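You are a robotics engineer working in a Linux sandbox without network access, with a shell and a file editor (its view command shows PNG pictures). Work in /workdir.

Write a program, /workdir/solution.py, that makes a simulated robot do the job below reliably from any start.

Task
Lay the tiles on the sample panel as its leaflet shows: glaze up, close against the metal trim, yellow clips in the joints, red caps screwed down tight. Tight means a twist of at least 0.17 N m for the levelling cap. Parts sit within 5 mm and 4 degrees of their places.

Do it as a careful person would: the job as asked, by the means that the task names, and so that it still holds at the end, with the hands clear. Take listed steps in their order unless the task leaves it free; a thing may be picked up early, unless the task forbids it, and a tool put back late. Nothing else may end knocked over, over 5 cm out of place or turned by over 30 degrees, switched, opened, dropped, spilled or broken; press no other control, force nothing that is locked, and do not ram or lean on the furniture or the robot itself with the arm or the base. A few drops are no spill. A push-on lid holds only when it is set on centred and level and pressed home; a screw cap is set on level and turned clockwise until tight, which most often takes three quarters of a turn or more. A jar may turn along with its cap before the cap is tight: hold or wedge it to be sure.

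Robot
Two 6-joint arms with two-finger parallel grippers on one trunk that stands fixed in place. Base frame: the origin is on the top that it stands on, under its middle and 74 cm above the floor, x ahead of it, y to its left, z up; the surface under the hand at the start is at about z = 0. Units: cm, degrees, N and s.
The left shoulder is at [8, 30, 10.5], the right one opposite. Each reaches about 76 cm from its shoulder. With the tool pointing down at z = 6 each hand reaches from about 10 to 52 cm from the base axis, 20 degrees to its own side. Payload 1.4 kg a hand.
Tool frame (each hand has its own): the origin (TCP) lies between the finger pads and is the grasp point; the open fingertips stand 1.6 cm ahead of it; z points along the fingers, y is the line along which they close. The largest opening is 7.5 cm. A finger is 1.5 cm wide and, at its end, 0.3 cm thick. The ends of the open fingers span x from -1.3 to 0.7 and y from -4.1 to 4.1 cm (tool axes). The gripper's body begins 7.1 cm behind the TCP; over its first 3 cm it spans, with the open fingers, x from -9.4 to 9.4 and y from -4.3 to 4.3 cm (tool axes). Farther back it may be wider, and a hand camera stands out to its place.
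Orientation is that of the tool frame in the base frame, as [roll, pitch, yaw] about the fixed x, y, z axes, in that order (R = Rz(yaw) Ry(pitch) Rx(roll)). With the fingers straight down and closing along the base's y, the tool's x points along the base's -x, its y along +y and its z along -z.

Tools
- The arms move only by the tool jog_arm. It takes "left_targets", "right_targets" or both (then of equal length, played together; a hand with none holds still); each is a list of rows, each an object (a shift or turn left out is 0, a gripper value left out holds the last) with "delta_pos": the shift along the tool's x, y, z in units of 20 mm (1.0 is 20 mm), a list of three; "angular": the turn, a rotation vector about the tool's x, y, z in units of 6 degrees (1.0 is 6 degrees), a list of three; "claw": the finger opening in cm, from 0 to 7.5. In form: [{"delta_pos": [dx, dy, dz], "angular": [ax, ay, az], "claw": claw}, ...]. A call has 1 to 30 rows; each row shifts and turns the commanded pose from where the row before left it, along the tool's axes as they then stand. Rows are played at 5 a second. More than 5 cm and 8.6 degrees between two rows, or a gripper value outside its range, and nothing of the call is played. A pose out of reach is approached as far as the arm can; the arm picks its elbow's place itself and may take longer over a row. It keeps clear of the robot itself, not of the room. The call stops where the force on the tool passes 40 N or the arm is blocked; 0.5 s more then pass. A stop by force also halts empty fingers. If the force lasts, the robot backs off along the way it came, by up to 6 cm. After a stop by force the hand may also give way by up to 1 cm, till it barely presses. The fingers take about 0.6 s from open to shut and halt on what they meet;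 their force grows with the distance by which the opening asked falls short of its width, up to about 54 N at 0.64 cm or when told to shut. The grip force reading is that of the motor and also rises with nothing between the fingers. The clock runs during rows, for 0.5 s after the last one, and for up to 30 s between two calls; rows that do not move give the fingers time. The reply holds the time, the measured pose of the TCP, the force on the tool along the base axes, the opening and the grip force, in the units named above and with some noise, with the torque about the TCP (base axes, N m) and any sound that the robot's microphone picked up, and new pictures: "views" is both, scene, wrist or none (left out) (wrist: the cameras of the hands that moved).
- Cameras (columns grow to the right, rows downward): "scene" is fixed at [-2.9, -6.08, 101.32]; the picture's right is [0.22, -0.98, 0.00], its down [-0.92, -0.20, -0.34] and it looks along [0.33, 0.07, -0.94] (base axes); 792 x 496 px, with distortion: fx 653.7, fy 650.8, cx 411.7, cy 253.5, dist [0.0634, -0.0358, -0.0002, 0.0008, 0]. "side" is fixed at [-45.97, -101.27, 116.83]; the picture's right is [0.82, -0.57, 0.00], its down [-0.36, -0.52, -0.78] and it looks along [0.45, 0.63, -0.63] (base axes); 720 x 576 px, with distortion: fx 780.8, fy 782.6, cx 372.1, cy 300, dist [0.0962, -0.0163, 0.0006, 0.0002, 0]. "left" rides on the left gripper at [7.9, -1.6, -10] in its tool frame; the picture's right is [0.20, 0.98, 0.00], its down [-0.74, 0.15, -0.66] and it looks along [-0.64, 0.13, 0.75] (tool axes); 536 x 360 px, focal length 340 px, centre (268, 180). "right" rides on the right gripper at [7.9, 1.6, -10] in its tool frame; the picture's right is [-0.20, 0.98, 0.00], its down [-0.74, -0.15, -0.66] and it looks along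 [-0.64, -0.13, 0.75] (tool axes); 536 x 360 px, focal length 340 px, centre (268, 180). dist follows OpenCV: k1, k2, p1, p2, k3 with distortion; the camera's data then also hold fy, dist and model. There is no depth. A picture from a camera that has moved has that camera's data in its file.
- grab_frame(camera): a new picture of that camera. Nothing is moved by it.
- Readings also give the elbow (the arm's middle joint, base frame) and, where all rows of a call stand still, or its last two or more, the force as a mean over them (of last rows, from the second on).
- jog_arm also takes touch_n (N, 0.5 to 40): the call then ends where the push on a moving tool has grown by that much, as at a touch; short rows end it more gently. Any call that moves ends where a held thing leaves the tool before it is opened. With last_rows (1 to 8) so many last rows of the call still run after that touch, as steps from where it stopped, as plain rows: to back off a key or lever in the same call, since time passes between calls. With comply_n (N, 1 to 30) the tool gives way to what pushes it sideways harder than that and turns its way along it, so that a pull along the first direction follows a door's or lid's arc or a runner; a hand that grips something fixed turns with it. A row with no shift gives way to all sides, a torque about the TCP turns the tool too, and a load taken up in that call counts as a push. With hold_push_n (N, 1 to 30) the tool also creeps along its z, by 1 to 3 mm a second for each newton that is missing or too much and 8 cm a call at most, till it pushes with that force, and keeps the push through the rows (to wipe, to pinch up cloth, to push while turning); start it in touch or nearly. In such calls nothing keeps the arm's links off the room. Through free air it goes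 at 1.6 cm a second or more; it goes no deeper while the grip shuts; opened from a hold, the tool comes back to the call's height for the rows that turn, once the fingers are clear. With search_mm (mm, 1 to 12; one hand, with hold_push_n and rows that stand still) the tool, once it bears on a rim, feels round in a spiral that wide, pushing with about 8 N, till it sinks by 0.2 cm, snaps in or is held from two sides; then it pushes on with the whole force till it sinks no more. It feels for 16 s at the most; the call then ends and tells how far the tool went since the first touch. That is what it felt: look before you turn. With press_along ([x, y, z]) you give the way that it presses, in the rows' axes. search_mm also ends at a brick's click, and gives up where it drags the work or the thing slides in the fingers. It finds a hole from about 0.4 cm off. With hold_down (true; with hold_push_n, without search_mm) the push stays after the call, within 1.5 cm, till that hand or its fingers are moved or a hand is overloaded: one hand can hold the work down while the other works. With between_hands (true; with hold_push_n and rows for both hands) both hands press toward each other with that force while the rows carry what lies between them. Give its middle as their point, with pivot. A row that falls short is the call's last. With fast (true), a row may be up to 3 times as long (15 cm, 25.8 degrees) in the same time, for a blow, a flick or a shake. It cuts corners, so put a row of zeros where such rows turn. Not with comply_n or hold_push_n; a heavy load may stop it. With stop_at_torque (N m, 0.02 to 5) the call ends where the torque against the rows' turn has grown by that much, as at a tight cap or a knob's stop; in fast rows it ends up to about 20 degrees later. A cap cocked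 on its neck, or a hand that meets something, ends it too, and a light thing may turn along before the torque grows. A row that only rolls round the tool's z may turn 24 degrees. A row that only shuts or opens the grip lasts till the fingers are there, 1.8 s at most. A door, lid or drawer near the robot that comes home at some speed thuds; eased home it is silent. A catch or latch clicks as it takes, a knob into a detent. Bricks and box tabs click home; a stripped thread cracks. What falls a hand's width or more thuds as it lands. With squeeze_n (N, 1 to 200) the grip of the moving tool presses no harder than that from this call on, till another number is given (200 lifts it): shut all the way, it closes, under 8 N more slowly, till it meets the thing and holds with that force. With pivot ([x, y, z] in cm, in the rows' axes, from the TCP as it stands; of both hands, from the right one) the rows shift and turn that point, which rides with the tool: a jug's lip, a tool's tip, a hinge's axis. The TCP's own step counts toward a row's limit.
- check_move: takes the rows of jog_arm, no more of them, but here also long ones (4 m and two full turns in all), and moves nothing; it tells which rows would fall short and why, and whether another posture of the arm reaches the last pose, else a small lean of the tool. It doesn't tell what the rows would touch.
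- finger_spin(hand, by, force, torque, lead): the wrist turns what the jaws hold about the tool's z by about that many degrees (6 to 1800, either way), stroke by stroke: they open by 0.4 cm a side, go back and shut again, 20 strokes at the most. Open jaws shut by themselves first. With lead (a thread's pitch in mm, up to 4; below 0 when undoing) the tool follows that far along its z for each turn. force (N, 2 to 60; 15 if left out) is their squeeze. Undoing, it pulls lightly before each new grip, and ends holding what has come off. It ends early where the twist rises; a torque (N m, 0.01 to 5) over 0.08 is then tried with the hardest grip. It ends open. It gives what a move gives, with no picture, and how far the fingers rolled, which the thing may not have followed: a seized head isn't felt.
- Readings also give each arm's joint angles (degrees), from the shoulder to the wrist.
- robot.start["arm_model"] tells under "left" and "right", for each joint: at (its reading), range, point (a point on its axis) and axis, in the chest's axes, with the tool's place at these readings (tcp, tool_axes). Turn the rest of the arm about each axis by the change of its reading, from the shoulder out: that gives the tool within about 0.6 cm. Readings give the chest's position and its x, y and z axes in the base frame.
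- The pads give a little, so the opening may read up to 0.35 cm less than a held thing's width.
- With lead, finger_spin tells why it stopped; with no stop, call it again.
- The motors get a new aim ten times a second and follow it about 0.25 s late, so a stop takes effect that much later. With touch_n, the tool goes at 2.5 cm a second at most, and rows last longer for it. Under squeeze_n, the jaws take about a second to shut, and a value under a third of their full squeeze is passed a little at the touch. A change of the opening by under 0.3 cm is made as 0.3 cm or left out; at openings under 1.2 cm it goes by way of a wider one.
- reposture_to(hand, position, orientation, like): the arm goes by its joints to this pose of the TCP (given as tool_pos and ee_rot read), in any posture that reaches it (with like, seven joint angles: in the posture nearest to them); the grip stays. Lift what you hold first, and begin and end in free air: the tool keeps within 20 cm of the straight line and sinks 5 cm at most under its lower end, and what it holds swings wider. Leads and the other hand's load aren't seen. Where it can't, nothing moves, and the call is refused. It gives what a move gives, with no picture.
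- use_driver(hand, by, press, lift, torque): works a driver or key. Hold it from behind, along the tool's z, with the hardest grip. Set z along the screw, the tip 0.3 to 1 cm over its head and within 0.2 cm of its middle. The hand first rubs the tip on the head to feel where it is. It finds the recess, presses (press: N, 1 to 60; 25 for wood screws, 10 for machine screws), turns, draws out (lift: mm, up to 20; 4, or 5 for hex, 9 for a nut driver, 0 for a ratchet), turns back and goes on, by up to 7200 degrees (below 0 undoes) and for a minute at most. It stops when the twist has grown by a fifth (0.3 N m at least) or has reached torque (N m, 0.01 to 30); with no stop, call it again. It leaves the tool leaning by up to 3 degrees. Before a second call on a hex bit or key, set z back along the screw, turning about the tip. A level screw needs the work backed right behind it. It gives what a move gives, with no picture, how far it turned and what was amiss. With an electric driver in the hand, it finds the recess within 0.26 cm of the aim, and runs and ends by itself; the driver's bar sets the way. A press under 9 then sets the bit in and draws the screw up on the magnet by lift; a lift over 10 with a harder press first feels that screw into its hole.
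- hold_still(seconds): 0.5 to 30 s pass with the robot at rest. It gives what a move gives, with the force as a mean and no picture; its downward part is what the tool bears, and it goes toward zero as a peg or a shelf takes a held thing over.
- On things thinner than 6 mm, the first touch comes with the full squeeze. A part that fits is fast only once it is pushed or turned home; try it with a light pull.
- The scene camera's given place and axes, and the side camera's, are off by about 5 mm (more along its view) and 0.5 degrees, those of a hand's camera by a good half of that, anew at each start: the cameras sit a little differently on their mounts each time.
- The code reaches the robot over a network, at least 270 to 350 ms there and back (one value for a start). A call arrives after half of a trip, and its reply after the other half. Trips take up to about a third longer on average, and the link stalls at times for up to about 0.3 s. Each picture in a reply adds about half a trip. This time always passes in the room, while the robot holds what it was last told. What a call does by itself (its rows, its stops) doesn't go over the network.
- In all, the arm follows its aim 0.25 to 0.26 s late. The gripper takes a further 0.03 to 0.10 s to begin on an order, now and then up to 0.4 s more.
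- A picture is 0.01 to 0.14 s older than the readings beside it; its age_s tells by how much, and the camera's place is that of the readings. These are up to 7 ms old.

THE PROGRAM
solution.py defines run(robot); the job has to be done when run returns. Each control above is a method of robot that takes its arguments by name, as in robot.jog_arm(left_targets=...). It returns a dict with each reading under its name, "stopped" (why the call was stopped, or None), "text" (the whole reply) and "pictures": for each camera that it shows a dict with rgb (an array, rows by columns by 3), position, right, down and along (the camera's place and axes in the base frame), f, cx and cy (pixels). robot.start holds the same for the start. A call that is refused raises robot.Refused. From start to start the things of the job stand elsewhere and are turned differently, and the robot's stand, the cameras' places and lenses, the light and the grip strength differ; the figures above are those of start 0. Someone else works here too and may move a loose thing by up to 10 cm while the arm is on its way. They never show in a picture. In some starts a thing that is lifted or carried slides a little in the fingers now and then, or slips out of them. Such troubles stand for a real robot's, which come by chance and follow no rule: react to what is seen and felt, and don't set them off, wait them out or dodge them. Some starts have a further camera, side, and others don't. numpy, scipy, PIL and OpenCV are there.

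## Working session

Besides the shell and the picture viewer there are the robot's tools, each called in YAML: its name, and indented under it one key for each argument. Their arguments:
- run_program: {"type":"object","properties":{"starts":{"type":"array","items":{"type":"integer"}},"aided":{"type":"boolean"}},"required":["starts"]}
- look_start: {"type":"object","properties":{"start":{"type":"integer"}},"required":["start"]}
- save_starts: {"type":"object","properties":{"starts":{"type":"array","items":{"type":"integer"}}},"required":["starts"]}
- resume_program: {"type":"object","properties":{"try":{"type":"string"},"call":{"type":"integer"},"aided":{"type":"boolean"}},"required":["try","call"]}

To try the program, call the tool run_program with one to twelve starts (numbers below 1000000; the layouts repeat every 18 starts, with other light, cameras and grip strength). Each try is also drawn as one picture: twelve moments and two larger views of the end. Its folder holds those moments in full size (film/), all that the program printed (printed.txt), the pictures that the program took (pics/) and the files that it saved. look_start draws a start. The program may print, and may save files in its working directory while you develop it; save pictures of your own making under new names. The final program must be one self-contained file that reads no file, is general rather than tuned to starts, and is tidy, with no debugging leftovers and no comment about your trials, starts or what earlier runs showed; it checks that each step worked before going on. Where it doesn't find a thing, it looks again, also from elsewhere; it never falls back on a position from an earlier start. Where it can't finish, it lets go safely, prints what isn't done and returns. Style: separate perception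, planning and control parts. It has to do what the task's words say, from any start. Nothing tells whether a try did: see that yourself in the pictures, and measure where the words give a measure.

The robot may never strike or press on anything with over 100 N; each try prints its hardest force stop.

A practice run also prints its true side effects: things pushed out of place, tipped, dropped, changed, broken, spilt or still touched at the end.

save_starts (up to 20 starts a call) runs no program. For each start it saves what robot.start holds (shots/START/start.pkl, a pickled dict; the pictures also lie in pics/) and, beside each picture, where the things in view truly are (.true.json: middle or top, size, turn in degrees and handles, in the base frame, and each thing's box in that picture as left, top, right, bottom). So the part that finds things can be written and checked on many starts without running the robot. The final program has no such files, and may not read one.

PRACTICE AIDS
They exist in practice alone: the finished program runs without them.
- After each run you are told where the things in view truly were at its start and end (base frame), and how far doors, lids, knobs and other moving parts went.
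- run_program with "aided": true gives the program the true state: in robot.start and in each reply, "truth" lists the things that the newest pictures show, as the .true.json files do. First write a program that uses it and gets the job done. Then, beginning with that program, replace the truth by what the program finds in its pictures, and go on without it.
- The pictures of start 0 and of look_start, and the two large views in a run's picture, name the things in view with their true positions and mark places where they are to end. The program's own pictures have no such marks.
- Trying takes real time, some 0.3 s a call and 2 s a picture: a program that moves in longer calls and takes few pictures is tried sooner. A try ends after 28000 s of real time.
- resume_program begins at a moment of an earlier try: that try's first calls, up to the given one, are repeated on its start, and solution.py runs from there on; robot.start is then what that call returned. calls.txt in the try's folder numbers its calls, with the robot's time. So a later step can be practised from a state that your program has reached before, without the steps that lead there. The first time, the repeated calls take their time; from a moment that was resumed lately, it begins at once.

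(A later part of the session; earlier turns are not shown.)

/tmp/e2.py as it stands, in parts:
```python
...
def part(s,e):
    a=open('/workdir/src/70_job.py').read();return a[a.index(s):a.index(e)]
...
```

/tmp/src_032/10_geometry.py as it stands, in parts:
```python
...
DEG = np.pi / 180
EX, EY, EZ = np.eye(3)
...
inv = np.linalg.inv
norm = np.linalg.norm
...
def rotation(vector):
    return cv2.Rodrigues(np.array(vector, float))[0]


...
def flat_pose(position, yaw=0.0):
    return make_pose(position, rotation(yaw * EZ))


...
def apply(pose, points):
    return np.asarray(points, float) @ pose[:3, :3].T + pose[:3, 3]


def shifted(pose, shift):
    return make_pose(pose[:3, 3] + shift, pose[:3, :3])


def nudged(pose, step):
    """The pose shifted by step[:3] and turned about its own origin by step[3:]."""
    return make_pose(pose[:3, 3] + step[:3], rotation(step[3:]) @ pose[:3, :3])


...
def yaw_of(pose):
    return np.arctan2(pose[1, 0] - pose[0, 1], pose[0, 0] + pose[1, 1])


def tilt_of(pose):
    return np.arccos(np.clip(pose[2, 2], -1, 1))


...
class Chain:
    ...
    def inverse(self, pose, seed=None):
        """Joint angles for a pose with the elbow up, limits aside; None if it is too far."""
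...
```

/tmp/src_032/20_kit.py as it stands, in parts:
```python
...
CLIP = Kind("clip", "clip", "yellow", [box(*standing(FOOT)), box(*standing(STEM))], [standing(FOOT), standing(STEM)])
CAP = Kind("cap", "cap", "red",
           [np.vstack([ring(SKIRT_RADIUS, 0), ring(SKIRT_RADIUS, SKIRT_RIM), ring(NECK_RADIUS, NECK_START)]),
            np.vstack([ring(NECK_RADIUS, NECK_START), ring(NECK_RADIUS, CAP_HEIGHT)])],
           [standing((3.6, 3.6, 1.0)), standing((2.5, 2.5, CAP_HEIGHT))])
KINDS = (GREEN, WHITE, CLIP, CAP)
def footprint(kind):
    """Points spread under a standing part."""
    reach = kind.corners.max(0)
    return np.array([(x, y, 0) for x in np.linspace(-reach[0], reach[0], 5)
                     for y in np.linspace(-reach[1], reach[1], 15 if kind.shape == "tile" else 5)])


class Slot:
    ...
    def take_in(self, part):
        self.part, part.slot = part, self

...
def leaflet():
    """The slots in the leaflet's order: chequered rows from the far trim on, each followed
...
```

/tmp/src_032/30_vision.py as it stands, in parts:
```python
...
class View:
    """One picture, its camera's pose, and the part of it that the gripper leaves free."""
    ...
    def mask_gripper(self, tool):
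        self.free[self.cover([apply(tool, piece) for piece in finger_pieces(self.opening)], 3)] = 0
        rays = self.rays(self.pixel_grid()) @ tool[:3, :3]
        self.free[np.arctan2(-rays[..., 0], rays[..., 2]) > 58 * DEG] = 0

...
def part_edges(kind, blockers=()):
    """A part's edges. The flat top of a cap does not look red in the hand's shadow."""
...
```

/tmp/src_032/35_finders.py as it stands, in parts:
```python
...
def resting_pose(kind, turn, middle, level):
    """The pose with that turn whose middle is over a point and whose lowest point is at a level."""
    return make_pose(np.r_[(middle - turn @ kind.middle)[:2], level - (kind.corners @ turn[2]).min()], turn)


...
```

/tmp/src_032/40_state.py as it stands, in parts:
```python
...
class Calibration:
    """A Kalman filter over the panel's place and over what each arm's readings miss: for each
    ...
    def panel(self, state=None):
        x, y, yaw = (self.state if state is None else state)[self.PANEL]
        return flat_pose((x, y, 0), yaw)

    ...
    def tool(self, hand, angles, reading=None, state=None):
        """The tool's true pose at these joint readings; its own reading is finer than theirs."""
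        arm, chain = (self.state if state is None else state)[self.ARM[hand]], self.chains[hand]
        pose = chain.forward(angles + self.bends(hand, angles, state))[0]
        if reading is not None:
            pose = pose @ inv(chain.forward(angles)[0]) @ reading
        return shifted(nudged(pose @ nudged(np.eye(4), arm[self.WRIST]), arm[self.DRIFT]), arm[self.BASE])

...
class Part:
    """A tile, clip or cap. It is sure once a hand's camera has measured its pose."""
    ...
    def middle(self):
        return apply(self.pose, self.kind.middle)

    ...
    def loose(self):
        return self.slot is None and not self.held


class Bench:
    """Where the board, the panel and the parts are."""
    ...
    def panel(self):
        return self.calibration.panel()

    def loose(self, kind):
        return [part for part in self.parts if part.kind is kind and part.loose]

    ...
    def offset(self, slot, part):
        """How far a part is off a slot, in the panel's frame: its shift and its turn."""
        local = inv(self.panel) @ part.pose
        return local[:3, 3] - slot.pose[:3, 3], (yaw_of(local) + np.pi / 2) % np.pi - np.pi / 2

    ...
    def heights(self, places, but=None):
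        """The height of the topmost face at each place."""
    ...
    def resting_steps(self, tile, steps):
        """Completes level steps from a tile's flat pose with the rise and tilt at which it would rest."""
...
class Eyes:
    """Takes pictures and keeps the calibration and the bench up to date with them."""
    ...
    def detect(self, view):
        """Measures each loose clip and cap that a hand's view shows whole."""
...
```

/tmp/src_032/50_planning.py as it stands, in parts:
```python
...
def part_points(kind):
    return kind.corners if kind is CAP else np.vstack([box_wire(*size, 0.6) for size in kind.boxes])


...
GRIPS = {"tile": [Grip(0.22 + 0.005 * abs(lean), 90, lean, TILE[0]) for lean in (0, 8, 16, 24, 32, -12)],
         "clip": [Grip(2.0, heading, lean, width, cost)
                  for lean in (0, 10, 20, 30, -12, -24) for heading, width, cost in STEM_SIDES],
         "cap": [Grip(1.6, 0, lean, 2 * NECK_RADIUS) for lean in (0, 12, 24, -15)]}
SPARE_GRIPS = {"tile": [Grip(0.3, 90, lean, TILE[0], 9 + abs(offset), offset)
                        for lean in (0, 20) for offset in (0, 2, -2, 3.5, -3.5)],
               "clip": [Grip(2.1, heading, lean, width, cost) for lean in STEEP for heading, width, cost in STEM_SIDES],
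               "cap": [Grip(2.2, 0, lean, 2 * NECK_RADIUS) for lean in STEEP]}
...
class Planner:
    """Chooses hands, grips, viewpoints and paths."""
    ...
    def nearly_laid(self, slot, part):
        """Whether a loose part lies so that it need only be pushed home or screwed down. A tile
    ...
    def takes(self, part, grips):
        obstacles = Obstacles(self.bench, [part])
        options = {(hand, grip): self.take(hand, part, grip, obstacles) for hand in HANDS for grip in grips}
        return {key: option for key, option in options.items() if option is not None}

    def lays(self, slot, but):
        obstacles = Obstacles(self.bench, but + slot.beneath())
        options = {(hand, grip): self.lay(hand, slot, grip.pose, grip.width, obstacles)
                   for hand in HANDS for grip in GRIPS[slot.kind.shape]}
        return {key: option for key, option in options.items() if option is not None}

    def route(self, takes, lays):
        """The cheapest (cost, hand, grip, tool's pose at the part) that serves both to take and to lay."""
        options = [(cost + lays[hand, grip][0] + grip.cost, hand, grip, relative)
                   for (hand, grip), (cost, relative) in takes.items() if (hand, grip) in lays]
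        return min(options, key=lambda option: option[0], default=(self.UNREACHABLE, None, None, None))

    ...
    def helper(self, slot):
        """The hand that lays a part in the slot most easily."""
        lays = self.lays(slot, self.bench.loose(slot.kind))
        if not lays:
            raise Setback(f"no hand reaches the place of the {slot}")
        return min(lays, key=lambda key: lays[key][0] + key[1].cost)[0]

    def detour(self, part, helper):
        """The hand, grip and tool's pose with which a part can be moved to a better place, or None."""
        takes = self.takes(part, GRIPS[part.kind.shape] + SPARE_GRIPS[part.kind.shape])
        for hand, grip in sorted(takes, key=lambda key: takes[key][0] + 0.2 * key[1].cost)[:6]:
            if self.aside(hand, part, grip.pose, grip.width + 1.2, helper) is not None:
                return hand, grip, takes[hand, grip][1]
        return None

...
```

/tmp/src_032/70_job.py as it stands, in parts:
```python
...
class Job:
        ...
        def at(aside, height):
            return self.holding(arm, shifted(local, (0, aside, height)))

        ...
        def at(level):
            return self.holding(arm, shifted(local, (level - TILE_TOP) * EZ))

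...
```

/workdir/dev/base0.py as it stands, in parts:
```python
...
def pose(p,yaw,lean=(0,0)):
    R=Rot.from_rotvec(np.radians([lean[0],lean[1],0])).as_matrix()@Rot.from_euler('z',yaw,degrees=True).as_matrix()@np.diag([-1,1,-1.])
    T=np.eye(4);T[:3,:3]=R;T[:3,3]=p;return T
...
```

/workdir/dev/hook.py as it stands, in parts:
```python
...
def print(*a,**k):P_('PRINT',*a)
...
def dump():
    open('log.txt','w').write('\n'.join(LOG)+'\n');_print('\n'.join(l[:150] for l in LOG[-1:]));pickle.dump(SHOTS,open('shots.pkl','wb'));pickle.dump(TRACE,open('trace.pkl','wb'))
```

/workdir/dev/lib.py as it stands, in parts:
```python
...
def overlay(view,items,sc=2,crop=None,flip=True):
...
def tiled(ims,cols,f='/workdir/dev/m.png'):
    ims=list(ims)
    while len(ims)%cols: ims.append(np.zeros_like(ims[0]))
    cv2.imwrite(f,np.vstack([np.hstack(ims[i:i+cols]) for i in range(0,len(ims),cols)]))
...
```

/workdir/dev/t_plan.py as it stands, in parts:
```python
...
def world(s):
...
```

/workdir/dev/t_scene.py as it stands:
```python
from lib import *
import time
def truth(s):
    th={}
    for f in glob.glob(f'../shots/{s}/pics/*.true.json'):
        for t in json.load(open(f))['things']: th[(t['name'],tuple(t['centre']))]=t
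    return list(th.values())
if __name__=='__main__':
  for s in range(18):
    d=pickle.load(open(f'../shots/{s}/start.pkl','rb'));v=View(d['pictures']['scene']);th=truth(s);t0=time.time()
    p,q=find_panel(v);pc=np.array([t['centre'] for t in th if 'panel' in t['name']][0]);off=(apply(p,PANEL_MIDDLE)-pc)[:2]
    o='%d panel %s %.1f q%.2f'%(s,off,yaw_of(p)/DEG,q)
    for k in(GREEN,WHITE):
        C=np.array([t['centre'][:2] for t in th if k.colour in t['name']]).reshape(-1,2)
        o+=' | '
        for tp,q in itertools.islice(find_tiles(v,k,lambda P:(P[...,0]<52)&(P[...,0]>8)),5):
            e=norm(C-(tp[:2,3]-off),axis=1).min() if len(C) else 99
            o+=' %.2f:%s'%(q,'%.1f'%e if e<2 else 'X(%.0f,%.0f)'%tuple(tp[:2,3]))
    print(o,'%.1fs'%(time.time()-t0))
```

View /workdir/dev/m.png

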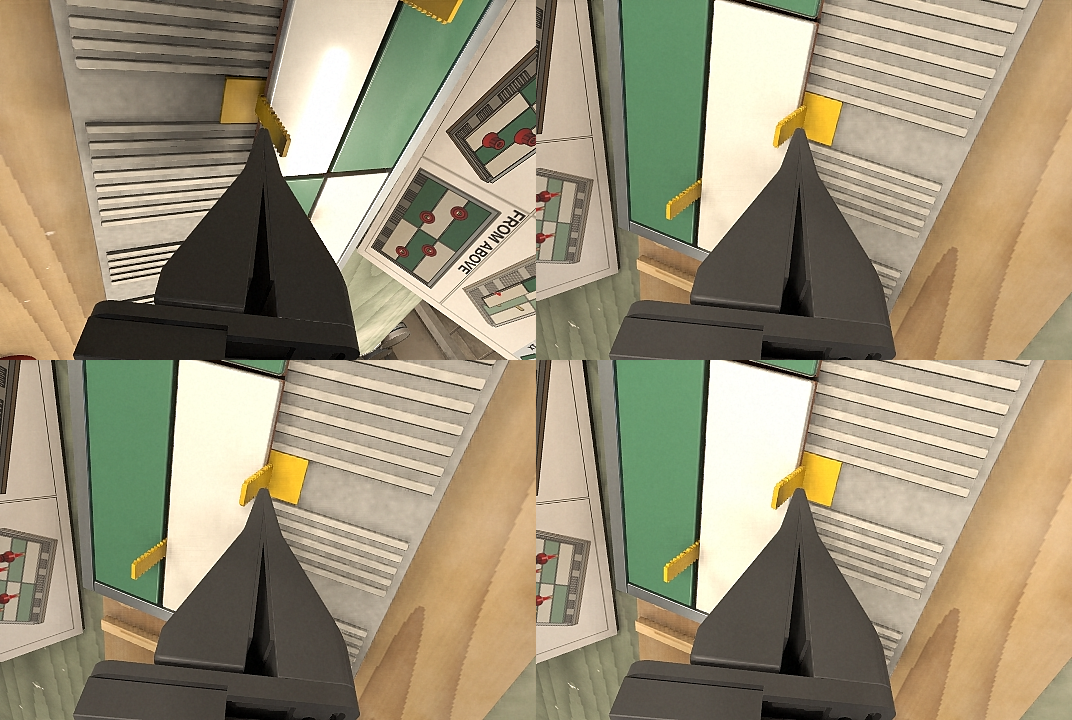

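run_program:
  starts: [1008,1010]
  aided: true

```text
start 1008: the program ran to its end; ended at 1289 s after 604 calls; force stops 0; side effects: none; picture: runs/033_start1008/film.png
truly, at the start (base frame, cm): tile sample panel middle [38.5, 9.5, 2.7], turned -90.0 degrees; green brick tile middle [46.0, 37.0, 2.2], turned -90.0 degrees; white brick tile middle [46.0, -18.0, 2.2], turned -90.0 degrees; white brick tile middle [37.8, -18.0, 2.2], turned -90.0 degrees; green brick tile middle [37.8, 37.0, 2.2], turned -90.0 degrees; green brick tile middle [29.6, 37.0, 2.2], turned -90.0 degrees; white brick tile middle [29.6, -18.0, 2.2], turned -90.0 degrees; levelling clip middle [19.6, 35.0, 2.9], turned 61.0 degrees; levelling clip middle [23.0, 27.5, 2.9], turned -90.0 degrees; levelling clip middle [24.2, 22.5, 2.9], turned -28.0 degrees; levelling clip middle [17.9, 17.9, 2.5], turned 113.0 degrees; levelling cap middle [18.3, 5.3, 2.1], turned -112.0 degrees; levelling cap middle [18.7, -2.3, 2.2], turned -138.0 degrees; levelling cap middle [23.0, -8.5, 2.4], turned -90.0 degrees; levelling cap middle [11.9, -15.2, 1.5], turned 164.0 degrees; tile sample kit board middle [34.5, 9.5, 0.9], turned -90.0 degrees
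truly, at the end (base frame, cm): tile sample panel middle [38.7, 9.5, 2.7], turned -90.0 degrees; green brick tile middle [39.5, 2.0, 3.9], turned 92.0 degrees; white brick tile middle [44.7, 1.8, 3.9], turned -90.0 degrees; white brick tile middle [34.2, 2.0, 3.9], turned -91.0 degrees; green brick tile middle [34.1, 17.2, 3.9], turned 90.0 degrees; green brick tile middle [44.7, 17.2, 3.9], turned 90.0 degrees; white brick tile middle [39.4, 17.2, 3.9], turned -89.0 degrees; levelling clip middle [42.1, 4.8, 5.1], turned -92.0 degrees; levelling clip middle [37.0, -1.1, 5.1], turned -93.0 degrees; levelling clip middle [42.1, 20.2, 5.1], turned -92.0 degrees; levelling clip middle [36.8, 14.2, 5.1], turned 87.0 degrees; levelling cap middle [36.8, 14.2, 5.8], turned -104.0 degrees; levelling cap middle [42.1, 20.2, 5.8], turned -162.0 degrees; levelling cap middle [42.1, 4.8, 5.8], turned -93.0 degrees; levelling cap middle [37.0, -1.1, 5.8], turned 176.0 degrees; wax tin middle [23.0, 73.5, 1.0], turned -90.0 degrees
[604 1289] PRINT done 14

start 1010: the program ran to its end; ended at 1467 s after 683 calls; force stops 0; side effects: none; picture: runs/033_start1010/film.png
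truly, at the start (base frame, cm): tile sample panel middle [38.5, 9.5, 2.7], turned -90.0 degrees; green brick tile middle [46.0, 37.0, 2.2], turned -90.0 degrees; white brick tile middle [46.0, -18.0, 2.2], turned -90.0 degrees; white brick tile middle [37.8, -18.0, 2.2], turned -90.0 degrees; green brick tile middle [37.8, 37.0, 2.2], turned -90.0 degrees; green brick tile middle [29.6, 37.0, 2.2], turned -90.0 degrees; white brick tile middle [29.6, -18.0, 2.2], turned -90.0 degrees; levelling clip middle [17.4, 32.1, 2.4], turned -74.0 degrees; levelling clip middle [17.1, 26.1, 2.4], turned -42.0 degrees; levelling clip middle [23.0, 21.5, 2.9], turned -90.0 degrees; levelling clip middle [15.3, 15.8, 0.9], turned 166.0 degrees; levelling cap middle [18.7, 4.6, 2.2], turned -8.0 degrees; levelling cap middle [9.1, -0.6, 1.5], turned -15.0 degrees; levelling cap middle [20.0, -13.5, 2.4], turned -135.0 degrees; levelling cap middle [23.1, -22.3, 2.4], turned 25.0 degrees; tile sample kit board middle [34.5, 9.5, 0.9], turned -90.0 degrees
truly, at the end (base frame, cm): tile sample panel middle [38.7, 9.6, 2.7], turned -90.0 degrees; green brick tile middle [39.5, 2.1, 3.9], turned 92.0 degrees; white brick tile middle [44.7, 2.0, 3.9], turned -90.0 degrees; white brick tile middle [34.2, 1.9, 3.9], turned -90.0 degrees; green brick tile middle [34.0, 17.2, 3.9], turned 91.0 degrees; green brick tile middle [44.7, 17.2, 3.9], turned 90.0 degrees; white brick tile middle [39.5, 17.2, 3.9], turned -89.0 degrees; levelling clip middle [36.9, 14.2, 5.1], turned -93.0 degrees; levelling clip middle [42.1, 20.2, 5.1], turned -92.0 degrees; levelling clip middle [42.0, 4.9, 5.1], turned -92.0 degrees; levelling cap middle [42.1, 20.2, 5.8], turned -47.0 degrees; levelling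 cap middle [36.9, 14.2, 5.8], turned 58.0 degrees; levelling cap middle [42.0, 4.9, 5.8], turned -119.0 degrees; levelling cap middle [36.9, -1.1, 5.8], turned -19.0 degrees; wax tin middle [23.0, 73.5, 1.0], turned -90.0 degrees; brown mailer right inner wall middle [10.3, 80.9, 0.2], turned to 0.0 degrees (shut 90.0, open 0.0)
truly, parts that move: brown mailer right inner wall turns from 90 (shut) to 0 (open) degrees: 0 at the start, 0 to 0 on the way, 0 at the end
[683 1467] PRINT done 14
```

```bash
cd /workdir && grep -n "detect clip\|take clip\|put aside\|PRINT\|scan" runs/033_start1010/log.txt | cut -c1-200; cat runs/032_start1010/pics/294_left.json; cat dev/t_plan.py; ls dev
```

```text
1:[3 8] scan gr?(30,36,1.7) gr?(38,36,1.7) gr?(46,36,1.7) wh?(30,-19,1.7) wh?(38,-18,1.7) wh?(47,-18,1.7) cl?(23,21,0.9) cl?(16,15,-0.0) cl?(18,25,-0.0) cl?(18,31,-0.0) ca?(20,4,-0.0) ca?(9,-1,-0.0) c
33:[64 133] PRINT Setback: the right arm stopped: stopped in row 11 (right hand): the held thing left the tool; the commanded pose is now the measured one.
35:[68 142] scan gr?(38,36,1.7) gr?(46,36,1.7) wh?(30,-19,1.7) wh?(38,-18,1.7) cl?(23,21,0.9) cl?(16,15,-0.0) cl?(18,25,-0.0) cl?(18,31,-0.0) ca?(20,4,-0.0) ca?(9,-1,-0.0) ca?(20,-14,0.9) ca?(23,-23,0
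44:[84 176] put aside white tile [46.1 -18.44 1.82] tilt 0
64:[123 243] detect clip [17.49 15.03 0.99] tilt 99 est-true [0.08 0.03 -0.21] true [-31.8 -9. 0.9] yaw 166 tilt 100
65:[123 243] detect clip [23.31 21.29 0.9] tilt 0 est-true [0.06 0.12 0.] true [-24.1 -3.3 2.9] yaw -90 tilt 0
67:[125 248] detect clip [23.13 21.48 0.91] tilt 0 est-true [-0.12 0.31 0.01] true [-24.1 -3.3 2.9] yaw -90 tilt 0
68:[125 248] detect clip [17.8 25.89 0.39] tilt 23 est-true [-0.08 0.29 -0.07] true [-30.1 1.6 2.3] yaw -42 tilt 24
70:[127 254] detect clip [18.29 32.17 0.57] tilt 16 est-true [0.04 0.18 0.09] true [-29.7 7.3 2.4] yaw -74 tilt 16
71:[127 254] detect clip [23.27 21.29 0.93] tilt 0 est-true [0.02 0.11 0.03] true [-24.1 -3.3 2.9] yaw -90 tilt 0
72:[127 254] take clip left [17.8 25.89 0.39] lean -12 w 0.2
83:[151 300] take clip left [23.27 21.29 0.93] lean 10 w 0.2
134:[254 481] take clip left [18.29 32.17 0.57] lean -0 w 0.2
145:[280 529] take clip left [17.49 15.03 0.99] lean -75 w 0.2
150:[293 557] put aside clip [23.34 -5.19 2.16] tilt 38
152:[295 562] detect clip [23.74 -5.11 0.9] tilt 0 est-true [0.06 -0.07 0.] true [-23.5 -29.5 2.9] yaw 31 tilt 0
153:[296 569] take clip right [23.74 -5.11 0.9] lean -0 w 0.2
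169:[328 633] PRINT Setback: the left arm stopped: stopped in row 6 (left hand): the held thing left the tool; the commanded pose is now the measured one.
171:[332 639] scan gr?(38,36,1.7) wh?(38,-18,1.7) ca?(20,4,-0.0) ca?(9,-1,-0.0) ca?(20,-14,0.9) ca?(23,-23,0.9)
279:[683 1467] PRINT done 14
{"position": [30.91, 21.87, 17.34], "right": [0.9269, 0.1611, 0.3389], "down": [-0.1076, -0.7511, 0.6515], "along": [0.3595, -0.6403, -0.6788], "f": 339.8, "cx": 268.0, "cy": 180.0, "age_s": 0.086}from lib import *
from t_scene import truth
import time,sys
def world(s):
    d=pickle.load(open(f'../shots/{s}/start.pkl','rb'));th=truth(s)
    cal=Calibration(d);b=Bench(cal);pc=np.array([t['centre'] for t in th if 'panel' in t['name']][0])
    P=flat_pose((pc[0]+8.7,pc[1]+15.3,0));cal.place_panel(P);b.board=P
    for k,sg in((GREEN,1),(WHITE,-1)):
        for x in(7.5,-.7,-8.9):b.parts.append(Part(k,flat_pose((pc[0]+x,pc[1]+27.5*sg,1.75)),True))
    for t in th:
        k=CLIP if 'clip' in t['name'] else CAP if 'cap' in t['name'] else None
        if k is None:continue
        R=rotation((t['yaw']+90)*DEG*EZ)
        R=R@rotation(100*DEG*EX) if t['tilt']>60 else rotation(-t['tilt']*DEG*EY)@R
        b.parts.append(Part(k,make_pose(t['centre']-R[:,2]*(2 if k is CLIP else 1.5),R),True))
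    return d,cal,b,Planner(b)
if __name__=='__main__':
  for s in map(int,sys.argv[1:]):
    d,cal,b,pl=world(s);slots=leaflet();o=str(s);t0=time.time()
    for i,sl in enumerate(slots):
        part,hand,grip,pose=pl.choose([x for x in slots[i:] if x.kind is sl.kind])
        if hand: o+=' %s%s%d%s'%(sl.kind.name[:2],hand[0].upper(),round(np.arcsin(-grip.pose[2,0]*-1)/DEG),'n' if grip.width==1 else '')
        else: o+=' %s**(%.0f,%.0f)'%(sl.kind.name[:2],*part.pose[:2,3])
        part.pose=b.panel@sl.pose;part.slot=sl
    print(o,'%.0fs'%(time.time()-t0))
  print(pl.chains['left'].forward(pl.parked('left'))[:2])
ba.py
ba0.pkl
ba1.pkl
ba2.py
base0.py
build.py
caps.py
ck_tmp.pkl
crop.py
ed.py
edge_rows.pkl
films.py
fing.pkl
fing.py
fing2.py
g.py
h.py
hist.py
hook.py
jl.py
kfit.py
kfit2.py
kin.py
l15.png
leaf.py
leafs.png
lg.sh
lib.py
m.png
m2.png
mont.py
mont0.png
mont1.png
mont2.png
moved.py
mt.py
off.py
pert_a.pkl
pert_ax.pkl
pert_base.pkl
pert_bx.pkl
pert_cx.pkl
pert_dx.pkl
sh.py
shape.py
shape2.py
t.py
t_blob.py
t_cap2.py
t_col.py
t_depth.py
t_edge.py
t_hcap.py
t_held.py
t_loc.py
t_pan.py
t_pan2.py
t_pan3.py
t_pan4.py
t_pan5.py
t_pert.py
t_plan.py
t_scene.py
t_slide.py
t_tile.py
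tab.py
tight.py
tl.py
tr.py
tw.py
u.py
x1.py
x2.py
x3.py
zoom.py
```

```bash
cd /workdir && cat dev/lib.py; ls runs/033_start1010/ck_*; ls runs/032_start1010/pics | grep png | tr '\n' ' '; sed -n 100,125p runs/032_start1010/calls.txt
```

```text
import glob,pickle,json,os
for _f in sorted(glob.glob('/workdir/src/*.py')): exec(compile(open(_f).read(),_f,'exec'))
np.set_printoptions(precision=2,suppress=True,linewidth=200)
def pics(run):
    L=pickle.load(open(run+'/log.pkl','rb'))
    return L[0][2],[(h,c,r,r['pictures'][h]) for h,c,r in L if h!='start' and h in r.get('pictures',{})]
def overlay(view,items,sc=2,crop=None,flip=True):
    im=cv2.resize(np.clip(view.rgb[...,::-1],0,255).astype(np.uint8),None,fx=sc,fy=sc,interpolation=cv2.INTER_CUBIC)
    m=cv2.resize(view.free,None,fx=sc,fy=sc)<.5;im[m,0]=np.minimum(im[m,0].astype(int)+30,255)
    for edges,pose in items:
        for P,D,cue in edges(view,pose):
            for a in view.project(apply(pose,P)):
                if 0<a[0]<536 and 0<a[1]<360 and view.free[int(a[1]),int(a[0])]:cv2.circle(im,tuple(((a*sc-.5)*16).astype(int)),12,(255,255,0),-1,cv2.LINE_AA,4)
    if crop is not None:
        c=view.project(crop[0])*sc;im=cv2.getRectSubPix(im,(int(crop[1]*sc),int(crop[1]*sc)),(float(c[0]),float(c[1])))
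    return np.ascontiguousarray(im[::-1,::-1]) if flip else im
def tiled(ims,cols,f='/workdir/dev/m.png'):
    ims=list(ims)
    while len(ims)%cols: ims.append(np.zeros_like(ims[0]))
    cv2.imwrite(f,np.vstack([np.hstack(ims[i:i+cols]) for i in range(0,len(ims),cols)]))
def matches(view,edges,pose,blockers=(),sc=2,reach=3,crop=None):
    """model points: green = agree, red = disagree/not found; small dot at the found edge"""
    im=cv2.resize(np.clip(view.rgb[...,::-1],0,255).astype(np.uint8),None,fx=sc,fy=sc,interpolation=cv2.INTER_CUBIC)
    dot=lambda a,c,r:cv2.circle(im,tuple(((a*sc-.5)*16).astype(int)),r,c,-1,cv2.LINE_AA,4)
    for P,D,cue in edges(view,pose):
        W=apply(pose,P);k=view.shows(W)&~hidden(view.pose[:3,3],W,blockers)
        if not k.any():continue
        seen,found,px,n=find_edges(view,W[k],D[k]@pose[:3,:3].T,cue,reach)
        for a,s_,f,p in zip(view.project(W[k]),seen,found,px):
            if not s_:continue
            ok=f and norm(a-p)<.9;dot(a,(0,255,0) if ok else (0,0,255),16)
            if f and not ok:dot(p,(255,255,0),12)
    if crop is not None:
        c=view.project(crop[0])*sc;im=cv2.getRectSubPix(im,(int(crop[1]*sc),int(crop[1]*sc)),(float(c[0]),float(c[1])))
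    return np.ascontiguousarray(im[::-1,::-1])
runs/033_start1010/ck_016.pkl
runs/033_start1010/ck_054.pkl
runs/033_start1010/ck_120.pkl
runs/033_start1010/ck_151.pkl
runs/033_start1010/ck_175.pkl
runs/033_start1010/ck_218.pkl
runs/033_start1010/ck_254.pkl
runs/033_start1010/ck_280.pkl
runs/033_start1010/ck_319.pkl
runs/033_start1010/ck_334.pkl
runs/033_start1010/ck_337.pkl
runs/033_start1010/ck_372.pkl
runs/033_start1010/ck_406.pkl
runs/033_start1010/ck_480.pkl
runs/033_start1010/ck_547.pkl
runs/033_start1010/ck_608.pkl
runs/033_start1010/ck_679.pkl
000_left.png 000_right.png 000_scene.png 000_side.png 004_scene.png 007_right.png 009_right.png 012_right.png 016_left.png 019_left.png 021_left.png 024_left.png 029_left.png 032_left.png 036_left.png 053_left.png 064_left.png 066_left.png 070_right.png 077_right.png 079_right.png 082_right.png 100_right.png 109_right.png 111_right.png 115_left.png 117_left.png 120_left.png 122_left.png 129_left.png 131_left.png 141_left.png 150_left.png 152_left.png 159_left.png 161_left.png 171_left.png 180_left.png 182_left.png 187_left.png 189_left.png 191_left.png 206_left.png 214_left.png 221_left.png 223_left.png 225_left.png 230_left.png 232_left.png 235_left.png 251_left.png 258_left.png 265_left.png 267_left.png 270_left.png 276_left.png 279_left.png 288_left.png 294_left.png 299_scene.png 301_left.png 305_scene.png 307_left.png 311_scene.png 313_left.png 317_scene.png 319_left.png 323_scene.png 325_left.png 329_scene.png 331_left.png 335_scene.png 337_left.png 100 201.5 s jog_arm
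101 202.8 s jog_arm
102 204.6 s jog_arm
103 205.0 s grab_frame
104 209.6 s jog_arm
105 210.0 s grab_frame
106 212.5 s jog_arm
107 213.6 s jog_arm
108 214.9 s jog_arm
109 216.1 s jog_arm
110 218.6 s jog_arm
111 219.8 s jog_arm
112 221.8 s jog_arm
113 224.7 s jog_arm
114 225.1 s grab_frame
115 227.9 s jog_arm
116 230.9 s jog_arm
117 232.2 s jog_arm
118 233.4 s jog_arm
119 235.9 s jog_arm
120 239.0 s jog_arm
121 239.4 s grab_frame
122 244.3 s jog_arm
123 244.7 s grab_frame
124 247.1 s jog_arm
125 248.7 s jog_arm
```

```bash
cd /workdir/dev && cat > ck.py <<'E'
from lib import *
def load_ck(path):
    d=pickle.load(open(path,'rb'));cal=Calibration(d['start']);b=Bench(cal)
    cal.state,cal.covariance,cal.last_seen_from,b.board=d['state'],d['cov'],d['seen'],d['board']
    slots=leaflet()
    for s,v in zip(slots,d['slots']):vars(s).update(v)
    for k,v,s in d['parts']:
        p=Part(KINDS[k],v['pose']);vars(p).update(v);b.parts.append(p)
        if s is not None:p.slot=slots[s];p.slot.part=p
    return d,cal,b,slots,Planner(b)
def view_from_file(d,cal,path,hand,opening=7.5):
    pic=json.load(open(path+'.json'));pic['rgb']=cv2.imread(path+'.png')[...,::-1]
    v=View(pic,opening);reading=v.pose@inv(d['given'][hand]);ang=cal.chains[hand].inverse(reading)
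    v.pose=d['mounts'][hand];v.mask_gripper(np.eye(4));v.pose=cal.tool(hand,ang,reading)@d['mounts'][hand];v.shows_panel=False
    return v
E
cat > t.py <<'E'
from ck import *
d,cal,b,slots,pl=load_ck('../runs/033_start1010/ck_280.pkl')
clip=b.loose(CLIP)[0];print(clip.pose)
slot=[s for s in slots if s.part is None][0];helper=pl.helper(slot);print(slot,helper)
def report(tag):
    t=pl.takes(clip,GRIPS['clip']+SPARE_GRIPS['clip'])
    print(tag,len(t),[(h,round(np.arcsin(-g.pose[2,0])/DEG),g.width,round(c[0],1)) for (h,g),c in t.items()],'detour',pl.detour(clip,helper) is not None)
p0=clip.pose.copy()
for dz in(-.3,-.15,0,.2):
    clip.pose=shifted(p0,dz*EZ);report('dz %.2f'%dz)
E0=Eyes.__new__(Eyes);E0.bench=b
d,cal,b2,slots2,pl2=load_ck('../runs/033_start1010/ck_120.pkl');E0.bench=b2;ims=[]
for n in ('115','117','120','122'):
    v=view_from_file(d,cal,'../runs/032_start1010/pics/%s_left'%n,'left');E0.detect(v)
    ims.append(overlay(v,[(part_edges(CLIP),p.pose) for p in b2.loose(CLIP) if p.sure],sc=1))
    print(n,[(p.pose[:3,3],round(tilt_of(p.pose)/DEG),p.sure) for p in b2.loose(CLIP)])
    q=min(b2.loose(CLIP),key=lambda p:norm(p.middle-clip.middle))
    if q.sure:clip.pose=q.pose;print(q.pose);report(n)
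tiled(ims,2)
E
time python t.py
```

```text
[[-0.29 -0.11 -0.95 17.49]
 [-0.95  0.18  0.26 15.03]
 [ 0.15  0.98 -0.15  0.99]
 [ 0.    0.    0.    1.  ]]
clip of row 2, right right
dz -0.30 0 [] detour False
dz -0.15 4 [('left', 75, np.float64(0.2), np.float64(3.5)), ('left', 88, np.float64(0.2), np.float64(3.5)), ('left', -88, np.float64(0.2), np.float64(3.2)), ('right', -88, np.float64(0.2), np.float64(3.3))] detour True
dz 0.00 6 [('left', 75, np.float64(0.2), np.float64(1.9)), ('left', 88, np.float64(0.2), np.float64(2.7)), ('left', -75, np.float64(0.2), np.float64(1.7)), ('left', -88, np.float64(0.2), np.float64(1.3)), ('right', -75, np.float64(0.2), np.float64(2.0)), ('right', -88, np.float64(0.2), np.float64(1.7))] detour True
dz 0.20 8 [('left', 75, np.float64(0.2), np.float64(1.6)), ('left', 88, np.float64(0.2), np.float64(2.3)), ('left', -60, np.float64(0.2), np.float64(1.5)), ('left', -75, np.float64(0.2), np.float64(1.3)), ('left', -88, np.float64(0.2), np.float64(1.2)), ('right', 88, np.float64(0.2), np.float64(8.9)), ('right', -75, np.float64(0.2), np.float64(1.6)), ('right', -88, np.float64(0.2), np.float64(1.6))] detour True
115 [(array([23.26, 21.27,  0.93]), 0, True), (array([17.42, 14.96,  0.99]), 98, True), (array([17.67, 25.21, -0.  ]), 0, False), (array([17.93, 31.29, -0.  ]), 0, False)]
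[[-0.29 -0.09 -0.95 17.42]
 [-0.95  0.17  0.27 14.96]
 [ 0.14  0.98 -0.14  0.99]
 [ 0.    0.    0.    1.  ]]
115 6 [('left', 75, np.float64(0.2), np.float64(1.9)), ('left', 88, np.float64(0.2), np.float64(2.6)), ('left', -75, np.float64(0.2), np.float64(1.6)), ('left', -88, np.float64(0.2), np.float64(1.3)), ('right', -75, np.float64(0.2), np.float64(1.9)), ('right', -88, np.float64(0.2), np.float64(1.6))] detour True
117 [(array([23.26, 21.27,  0.93]), 0, True), (array([17.51, 14.93,  1.1 ]), 99, True), (array([17.98, 25.57,  0.7 ]), 25, True), (array([17.93, 31.29, -0.  ]), 0, False)]
[[-0.29 -0.1  -0.95 17.51]
 [-0.94  0.24  0.26 14.93]
 [ 0.21  0.96 -0.16  1.1 ]
 [ 0.    0.    0.    1.  ]]
117 8 [('left', 75, np.float64(0.2), np.float64(1.9)), ('left', 88, np.float64(0.2), np.float64(3.2)), ('left', -60, np.float64(0.2), np.float64(1.5)), ('left', -75, np.float64(0.2), np.float64(1.3)), ('left', -88, np.float64(0.2), np.float64(1.2)), ('right', 88, np.float64(0.2), np.float64(8.9)), ('right', -75, np.float64(0.2), np.float64(8.0)), ('right', -88, np.float64(0.2), np.float64(1.6))] detour True
120 [(array([23.33, 21.4 ,  0.94]), 0, True), (array([17.51, 14.93,  1.1 ]), 99, True), (array([17.98, 25.57,  0.7 ]), 25, True), (array([18.26, 32.24,  0.58]), 20, True)]
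[[-0.29 -0.1  -0.95 17.51]
 [-0.94  0.24  0.26 14.93]
 [ 0.21  0.96 -0.16  1.1 ]
 [ 0.    0.    0.    1.  ]]
120 8 [('left', 75, np.float64(0.2), np.float64(1.9)), ('left', 88, np.float64(0.2), np.float64(3.2)), ('left', -60, np.float64(0.2), np.float64(1.5)), ('left', -75, np.float64(0.2), np.float64(1.3)), ('left', -88, np.float64(0.2), np.float64(1.2)), ('right', 88, np.float64(0.2), np.float64(8.9)), ('right', -75, np.float64(0.2), np.float64(8.0)), ('right', -88, np.float64(0.2), np.float64(1.6))] detour True
122 [(array([23.33, 21.4 ,  0.94]), 0, True), (array([17.51, 14.93,  1.1 ]), 99, True), (array([17.99, 25.53,  0.36]), 24, True), (array([18.26, 32.24,  0.58]), 20, True)]
[[-0.29 -0.1  -0.95 17.51]
 [-0.94  0.24  0.26 14.93]
 [ 0.21  0.96 -0.16  1.1 ]
 [ 0.    0.    0.    1.  ]]
122 8 [('left', 75, np.float64(0.2), np.float64(1.9)), ('left', 88, np.float64(0.2), np.float64(3.2)), ('left', -60, np.float64(0.2), np.float64(1.5)), ('left', -75, np.float64(0.2), np.float64(1.3)), ('left', -88, np.float64(0.2), np.float64(1.2)), ('right', 88, np.float64(0.2), np.float64(8.9)), ('right', -75, np.float64(0.2), np.float64(8.0)), ('right', -88, np.float64(0.2), np.float64(1.6))] detour True
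real	0m8.632s
user	0m8.567s
sys	0m0.172s
```

View /workdir/dev/m.png

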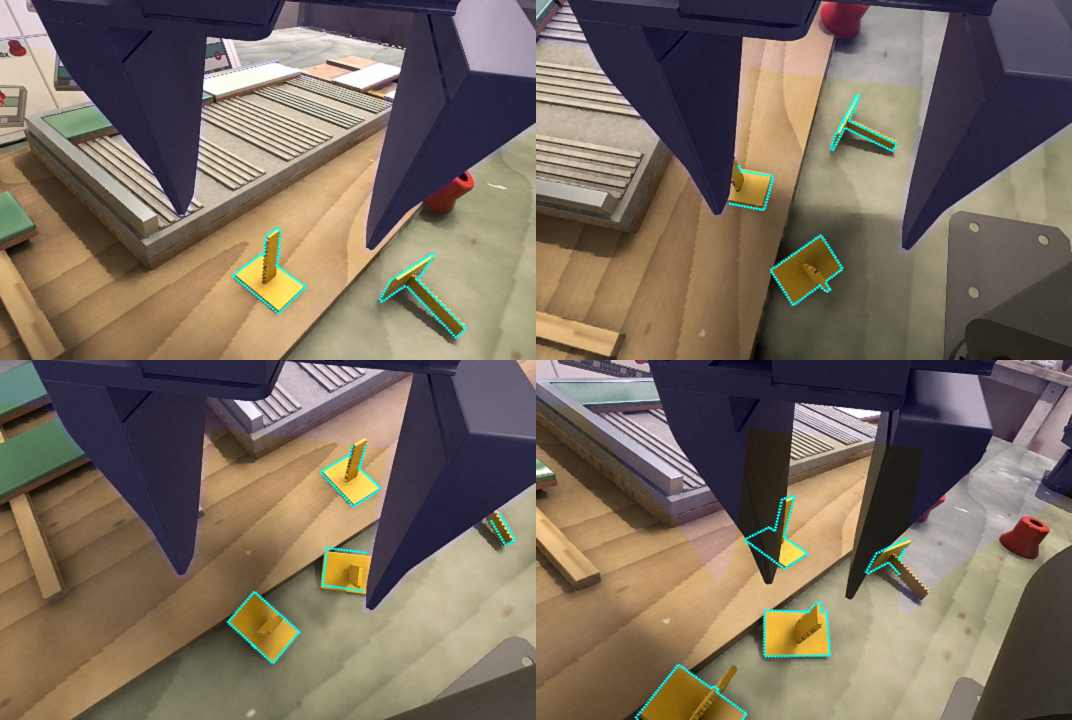

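```bash
cd /workdir/dev && nproc && ls ../shots | tr '\n' ' ' && cat > t_drop.py <<'E'
# t_drop.py tag kinds n : random drops; can the planner get the part back?
from t_plan import *
import multiprocessing as mp,collections
def case(args):
    seed,shape=args;rng=np.random.default_rng(seed);s=int(rng.integers(18))
    d,cal,b,pl=world(s);slots=leaflet()
    k=int(rng.choice([i for i,x in enumerate(slots) if x.kind.shape==shape]))
    for sl in slots[:k]:
        p=rng.choice(b.loose(sl.kind));p.pose=b.panel@sl.pose;sl.take_in(p);sl.done=True
    slot=slots[k];part=rng.choice(b.loose(slot.kind));kind=part.kind
    src=part.middle.copy();dst=(b.panel@slot.pose)[:3,3]-np.array({'tile':(1.2,1.4,0),'clip':(2.6,0,0),'cap':(0,0,0)}[shape])
    for _ in range(300):
        u=rng.choice([0,1,rng.random(),rng.random()]);at=src+u*(dst-src)+np.r_[rng.normal(0,.7 if shape=='tile' else 2.0,2),0]
        if shape=='tile':
            part.pose=flat_pose((*at[:2],0),(rng.uniform(0,np.pi) if 0<u<1 and rng.random()<.6 else rng.normal(0,3*DEG)))
            p0,st=b.resting_steps(part,np.zeros((1,6)));pose=nudged(p0,st[0]);how='flat' if tilt_of(pose)<2*DEG else 'tilted'
        else:
            how=rng.choice(['up','lying','lying']);R=rotation(rng.uniform(0,2*np.pi)*EZ)
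            if how=='lying':R=R@rotation((102*EX if kind is CAP else (100*EX,113*EY)[rng.random()<.25])*DEG)
            pose=resting_pose(kind,R,at,0);pts=apply(pose,part_points(kind));h=b.heights(pts,part);low=pts[:,2]<0.12
            if np.ptp(h[low])>.05:continue
            pose=shifted(pose,h[low][0]*EZ)
            if (h>pts[:,2]+h[low][0]+.05).any():continue
        pts=apply(pose,np.vstack([part_points(kind),footprint(kind)]));hit=False
        for o in b.parts:
            if o is not part and o.kind.shape!='tile':
                q=apply(inv(o.pose),pts)
                for lo,hi in o.kind.boxes:hit|=((q[:,:2]>lo[:2]-.4)&(q[:,:2]<hi[:2]+.4)).all(1).any() and not(o.kind is CLIP and hi[2]<1 and o.slot)
        if not hit and norm(at[:2])>8:break
    else:return None
    part.pose=shifted(pose,rng.normal(0,(.1,.1,.12 if how not in('up','flat') else .02)))
    waiting=[x for x in slots[k:] if x.kind is slot.kind];res=outcome(b,pl,slot,part,waiting)
    L=inv(b.panel)@part.pose
    return dict(seed=seed,s=s,k=k,how=how,res=res,at=apply(L,kind.middle),yaw=yaw_of(L)/DEG,tilt=tilt_of(L)/DEG,axis=L[:3,2],off=b.offset(slot,part))
def outcome(b,pl,slot,part,waiting):
    if pl.nearly_laid(slot,part):return 'laid'
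    if pl.route(pl.takes(part,GRIPS[part.kind.shape]),pl.lays(slot,b.loose(slot.kind)))[1]:return 'direct'
    try:helper=pl.helper(slot)
    except Setback:return 'NOHELP'
    if pl.detour(part,helper):return 'detour'
    t=pl.takes(part,GRIPS[part.kind.shape]+SPARE_GRIPS[part.kind.shape])
    return 'NOSPOT' if t else 'NOGRIP'
if __name__=='__main__':
    for shape in sys.argv[2].split(','):
        t0=time.time()
        with mp.Pool(os.cpu_count()) as P:R=[r for r in P.map(case,[(i,shape) for i in range(int(sys.argv[3]))],2) if r]
        print(shape,sorted(collections.Counter((str(r['how']),r['res']) for r in R).items()),'%.0fs'%(time.time()-t0))
        for r in R:
            if r['res'].isupper():print('  ',r['seed'],'L',r['s'],'slot',r['k'],r['how'],r['res'],np.round(r['at'],1),'yaw %.0f tilt %.0f'%(r['yaw'],r['tilt']),np.round(r['off'][0][:2],1) if shape=='tile' else np.round(r['axis'],1))
        pickle.dump(R,open('drop_%s_%s.pkl'%(sys.argv[1],shape),'wb'))
E
OMP_NUM_THREADS=1 OPENBLAS_NUM_THREADS=1 timeout 570 python t_drop.py a tile,clip,cap 150
```

```text
2
0 1 10 11 12 13 14 15 16 17 2 3 4 5 6 7 8 9 tile [(('flat', 'NOGRIP'), 12), (('flat', 'detour'), 9), (('flat', 'direct'), 74), (('flat', 'laid'), 17), (('tilted', 'NOGRIP'), 3), (('tilted', 'NOSPOT'), 1), (('tilted', 'detour'), 2), (('tilted', 'direct'), 32)] 17s
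   11 L 2 slot 0 flat NOGRIP [-15.2   9.    2.1] yaw 2 tilt 0 [-12.7  16.5]
   16 L 9 slot 5 tilted NOGRIP [-2.5  4.9  2.7] yaw 101 tilt 9 [ 5.2 27.8]
   24 L 6 slot 1 flat NOGRIP [ -3.8 -23.9   3.8] yaw -4 tilt 0 [-1.3 -1.1]
   30 L 1 slot 1 flat NOGRIP [ -7.7 -43.4   2.1] yaw 4 tilt 0 [ -5.2 -20.5]
   33 L 15 slot 4 flat NOGRIP [-9.1 -8.6  3.8] yaw 6 tilt 0 [-1.2 -1.1]
   68 L 8 slot 4 flat NOGRIP [-9.  -9.7  3.8] yaw 3 tilt 0 [-1.1 -2.2]
   78 L 13 slot 4 tilted NOSPOT [ -2.2 -33.3   3.9] yaw 167 tilt 16 [  5.6 -25.6]
   81 L 1 slot 4 flat NOGRIP [ -8.2 -26.8   3.8] yaw 8 tilt 0 [ -0.4 -19.3]
   85 L 12 slot 0 flat NOGRIP [-3.8 -8.8  3.8] yaw 1 tilt 0 [-1.2 -1.2]
   88 L 9 slot 1 flat NOGRIP [-15.6 -39.7   2.1] yaw 2 tilt 0 [-13.1 -16.9]
   92 L 8 slot 5 flat NOGRIP [ -9.1 -24.3   3.8] yaw -1 tilt 0 [-1.3 -1.4]
   104 L 12 slot 9 flat NOGRIP [-14.4 -24.5   3.8] yaw -1 tilt 0 [-1.3 -1.6]
   130 L 13 slot 4 flat NOGRIP [-8.9 -8.9  3.8] yaw -3 tilt 0 [-1.1 -1.4]
   135 L 8 slot 5 tilted NOGRIP [-9.3  4.9  2.5] yaw 100 tilt 8 [-1.5 27.8]
   147 L 1 slot 9 tilted NOGRIP [ -2.6 -41.2   1.5] yaw 104 tilt 10 [ 10.6 -18.3]
   149 L 5 slot 0 flat NOGRIP [-4.  -9.5  3.8] yaw 3 tilt 0 [-1.4 -2. ]
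clip [(('lying', 'NOGRIP'), 22), (('lying', 'detour'), 76), (('up', 'direct'), 52)] 36s
   18 L 16 slot 3 lying NOGRIP [-23.7   7.6   2.1] yaw 171 tilt 113 [-0.9  0.1 -0.4]
   27 L 0 slot 6 lying NOGRIP [-22.    1.7   2. ] yaw 145 tilt 113 [-0.8  0.5 -0.4]
   40 L 10 slot 6 lying NOGRIP [-22.1  14.2   2. ] yaw 137 tilt 100 [ 0.7  0.7 -0.2]
   44 L 12 slot 2 lying NOGRIP [-7.4 -6.1  4.6] yaw -102 tilt 113 [-0.2 -0.9 -0.4]
   50 L 14 slot 7 lying NOGRIP [-20.1 -16.8   1.9] yaw 161 tilt 100 [ 0.3  0.9 -0.2]
   51 L 6 slot 7 lying NOGRIP [-20.8 -13.7   1.9] yaw 20 tilt 113 [ 0.9  0.3 -0.4]
   62 L 8 slot 6 lying NOGRIP [-33.8   8.3   1. ] yaw -130 tilt 100 [-0.8  0.6 -0.2]
   70 L 11 slot 3 lying NOGRIP [ -7.4 -19.    4.4] yaw -78 tilt 113 [ 0.2 -0.9 -0.4]
   75 L 11 slot 2 lying NOGRIP [-15.3  -5.7   4.6] yaw -48 tilt 113 [ 0.6 -0.7 -0.4]
   76 L 10 slot 7 lying NOGRIP [-21.9  15.8   2.1] yaw 68 tilt 113 [ 0.3  0.9 -0.4]
   86 L 17 slot 6 lying NOGRIP [-12.7 -10.1   4.1] yaw 53 tilt 100 [ 0.8 -0.6 -0.2]
   87 L 11 slot 6 lying NOGRIP [-13.1  -7.2   4.5] yaw -27 tilt 113 [ 0.8 -0.4 -0.4]
   102 L 7 slot 2 lying NOGRIP [-33.7   8.    1.2] yaw 21 tilt 113 [ 0.9  0.3 -0.4]
   106 L 9 slot 7 lying NOGRIP [-29.4 -11.2   0.9] yaw 144 tilt 100 [ 0.6  0.8 -0.2]
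   107 L 1 slot 6 lying NOGRIP [-33.2  -9.3   1.1] yaw 113 tilt 113 [-0.4  0.8 -0.4]
   123 L 0 slot 6 lying NOGRIP [-23.    2.    2.1] yaw -175 tilt 113 [-0.9 -0.1 -0.4]
   125 L 8 slot 7 lying NOGRIP [-36.5   5.1   0.9] yaw -140 tilt 100 [-0.6  0.8 -0.2]
   126 L 5 slot 2 lying NOGRIP [-32.7  -1.7   0.8] yaw -169 tilt 113 [-0.9 -0.2 -0.4]
   135 L 8 slot 6 lying NOGRIP [-33.9  10.2   0.9] yaw -160 tilt 113 [-0.9 -0.3 -0.4]
   140 L 11 slot 6 lying NOGRIP [-20.7  -6.3   2. ] yaw 36 tilt 100 [ 0.6 -0.8 -0.2]
   143 L 16 slot 3 lying NOGRIP [-34.7  -6.1   1. ] yaw 162 tilt 113 [-0.9  0.3 -0.4]
   149 L 5 slot 2 lying NOGRIP [-32.   -0.5   0.8] yaw -110 tilt 100 [-0.9  0.3 -0.2]
cap [(('lying', 'NOGRIP'), 26), (('lying', 'detour'), 82), (('up', 'direct'), 42)] 70s
   1 L 8 slot 12 lying NOGRIP [-12.8 -12.    5.9] yaw -166 tilt 102 [-0.2  1.  -0.2]
   3 L 14 slot 10 lying NOGRIP [-3.1 -6.4  5.9] yaw -61 tilt 102 [-0.9 -0.5 -0.2]
   17 L 13 slot 13 lying NOGRIP [-39.6 -41.7   1.9] yaw -143 tilt 102 [-0.6  0.8 -0.2]
   29 L 16 slot 10 lying NOGRIP [-31.2 -26.4   1.4] yaw -76 tilt 102 [-1.  -0.2 -0.2]
   36 L 6 slot 10 lying NOGRIP [-21.5 -27.3   2.7] yaw 65 tilt 102 [ 0.9 -0.4 -0.2]
   51 L 6 slot 13 lying NOGRIP [-38.5 -21.1   1.6] yaw -75 tilt 102 [-0.9 -0.2 -0.2]
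   53 L 13 slot 10 lying NOGRIP [-21.4 -16.3   2.6] yaw 105 tilt 102 [ 0.9  0.3 -0.2]
   54 L 5 slot 10 lying NOGRIP [-3.2 -6.9  6.1] yaw 40 tilt 102 [ 0.6 -0.7 -0.2]
   57 L 1 slot 12 lying NOGRIP [-10.3  -8.1   5.9] yaw 90 tilt 102 [ 1.   0.  -0.2]
   58 L 9 slot 11 lying NOGRIP [-22.1 -30.7   2.5] yaw 33 tilt 102 [ 0.5 -0.8 -0.2]
   63 L 8 slot 12 lying NOGRIP [-21.2 -21.3   2.6] yaw 28 tilt 102 [ 0.5 -0.9 -0.2]
   70 L 11 slot 11 lying NOGRIP [-21.2 -24.7   2.6] yaw 83 tilt 102 [ 1.  -0.1 -0.2]
   75 L 11 slot 10 lying NOGRIP [-3.4 -7.8  6. ] yaw 149 tilt 102 [ 0.5  0.8 -0.2]
   77 L 1 slot 13 lying NOGRIP [-38.7 -33.7   1.4] yaw -143 tilt 102 [-0.6  0.8 -0.2]
   85 L 12 slot 10 lying NOGRIP [-5.3 -8.   6. ] yaw 97 tilt 102 [ 1.   0.1 -0.2]
   95 L 8 slot 12 lying NOGRIP [-12.2 -16.6   6. ] yaw 96 tilt 102 [ 1.   0.1 -0.2]
   100 L 13 slot 13 lying NOGRIP [-22.  -12.5   2.4] yaw 103 tilt 102 [ 1.   0.2 -0.2]
   110 L 10 slot 13 lying NOGRIP [-10.9 -28.3   5.8] yaw -103 tilt 102 [-1.   0.2 -0.2]
   112 L 3 slot 10 lying NOGRIP [-7.  -3.2  6.2] yaw 145 tilt 102 [ 0.6  0.8 -0.2]
   118 L 7 slot 13 lying NOGRIP [-23.8 -46.9   2.4] yaw -71 tilt 102 [-0.9 -0.3 -0.2]
   123 L 0 slot 12 lying NOGRIP [-10.2  -7.5   5.7] yaw 83 tilt 102 [ 1.  -0.1 -0.2]
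   131 L 8 slot 12 lying NOGRIP [-8.9 -8.5  5.8] yaw 36 tilt 102 [ 0.6 -0.8 -0.2]
   133 L 9 slot 13 lying NOGRIP [ -5.5 -25.7   5.9] yaw 124 tilt 102 [ 0.8  0.6 -0.2]
   134 L 14 slot 13 lying NOGRIP [-21.1 -22.5   2.6] yaw 153 tilt 102 [ 0.4  0.9 -0.2]
   143 L 16 slot 11 lying NOGRIP [-31.3 -24.4   1.4] yaw -77 tilt 102 [-1.  -0.2 -0.2]
   148 L 1 slot 12 lying NOGRIP [-39.9 -36.4   1.7] yaw -0 tilt 102 [-0.  -1.  -0.2]
```

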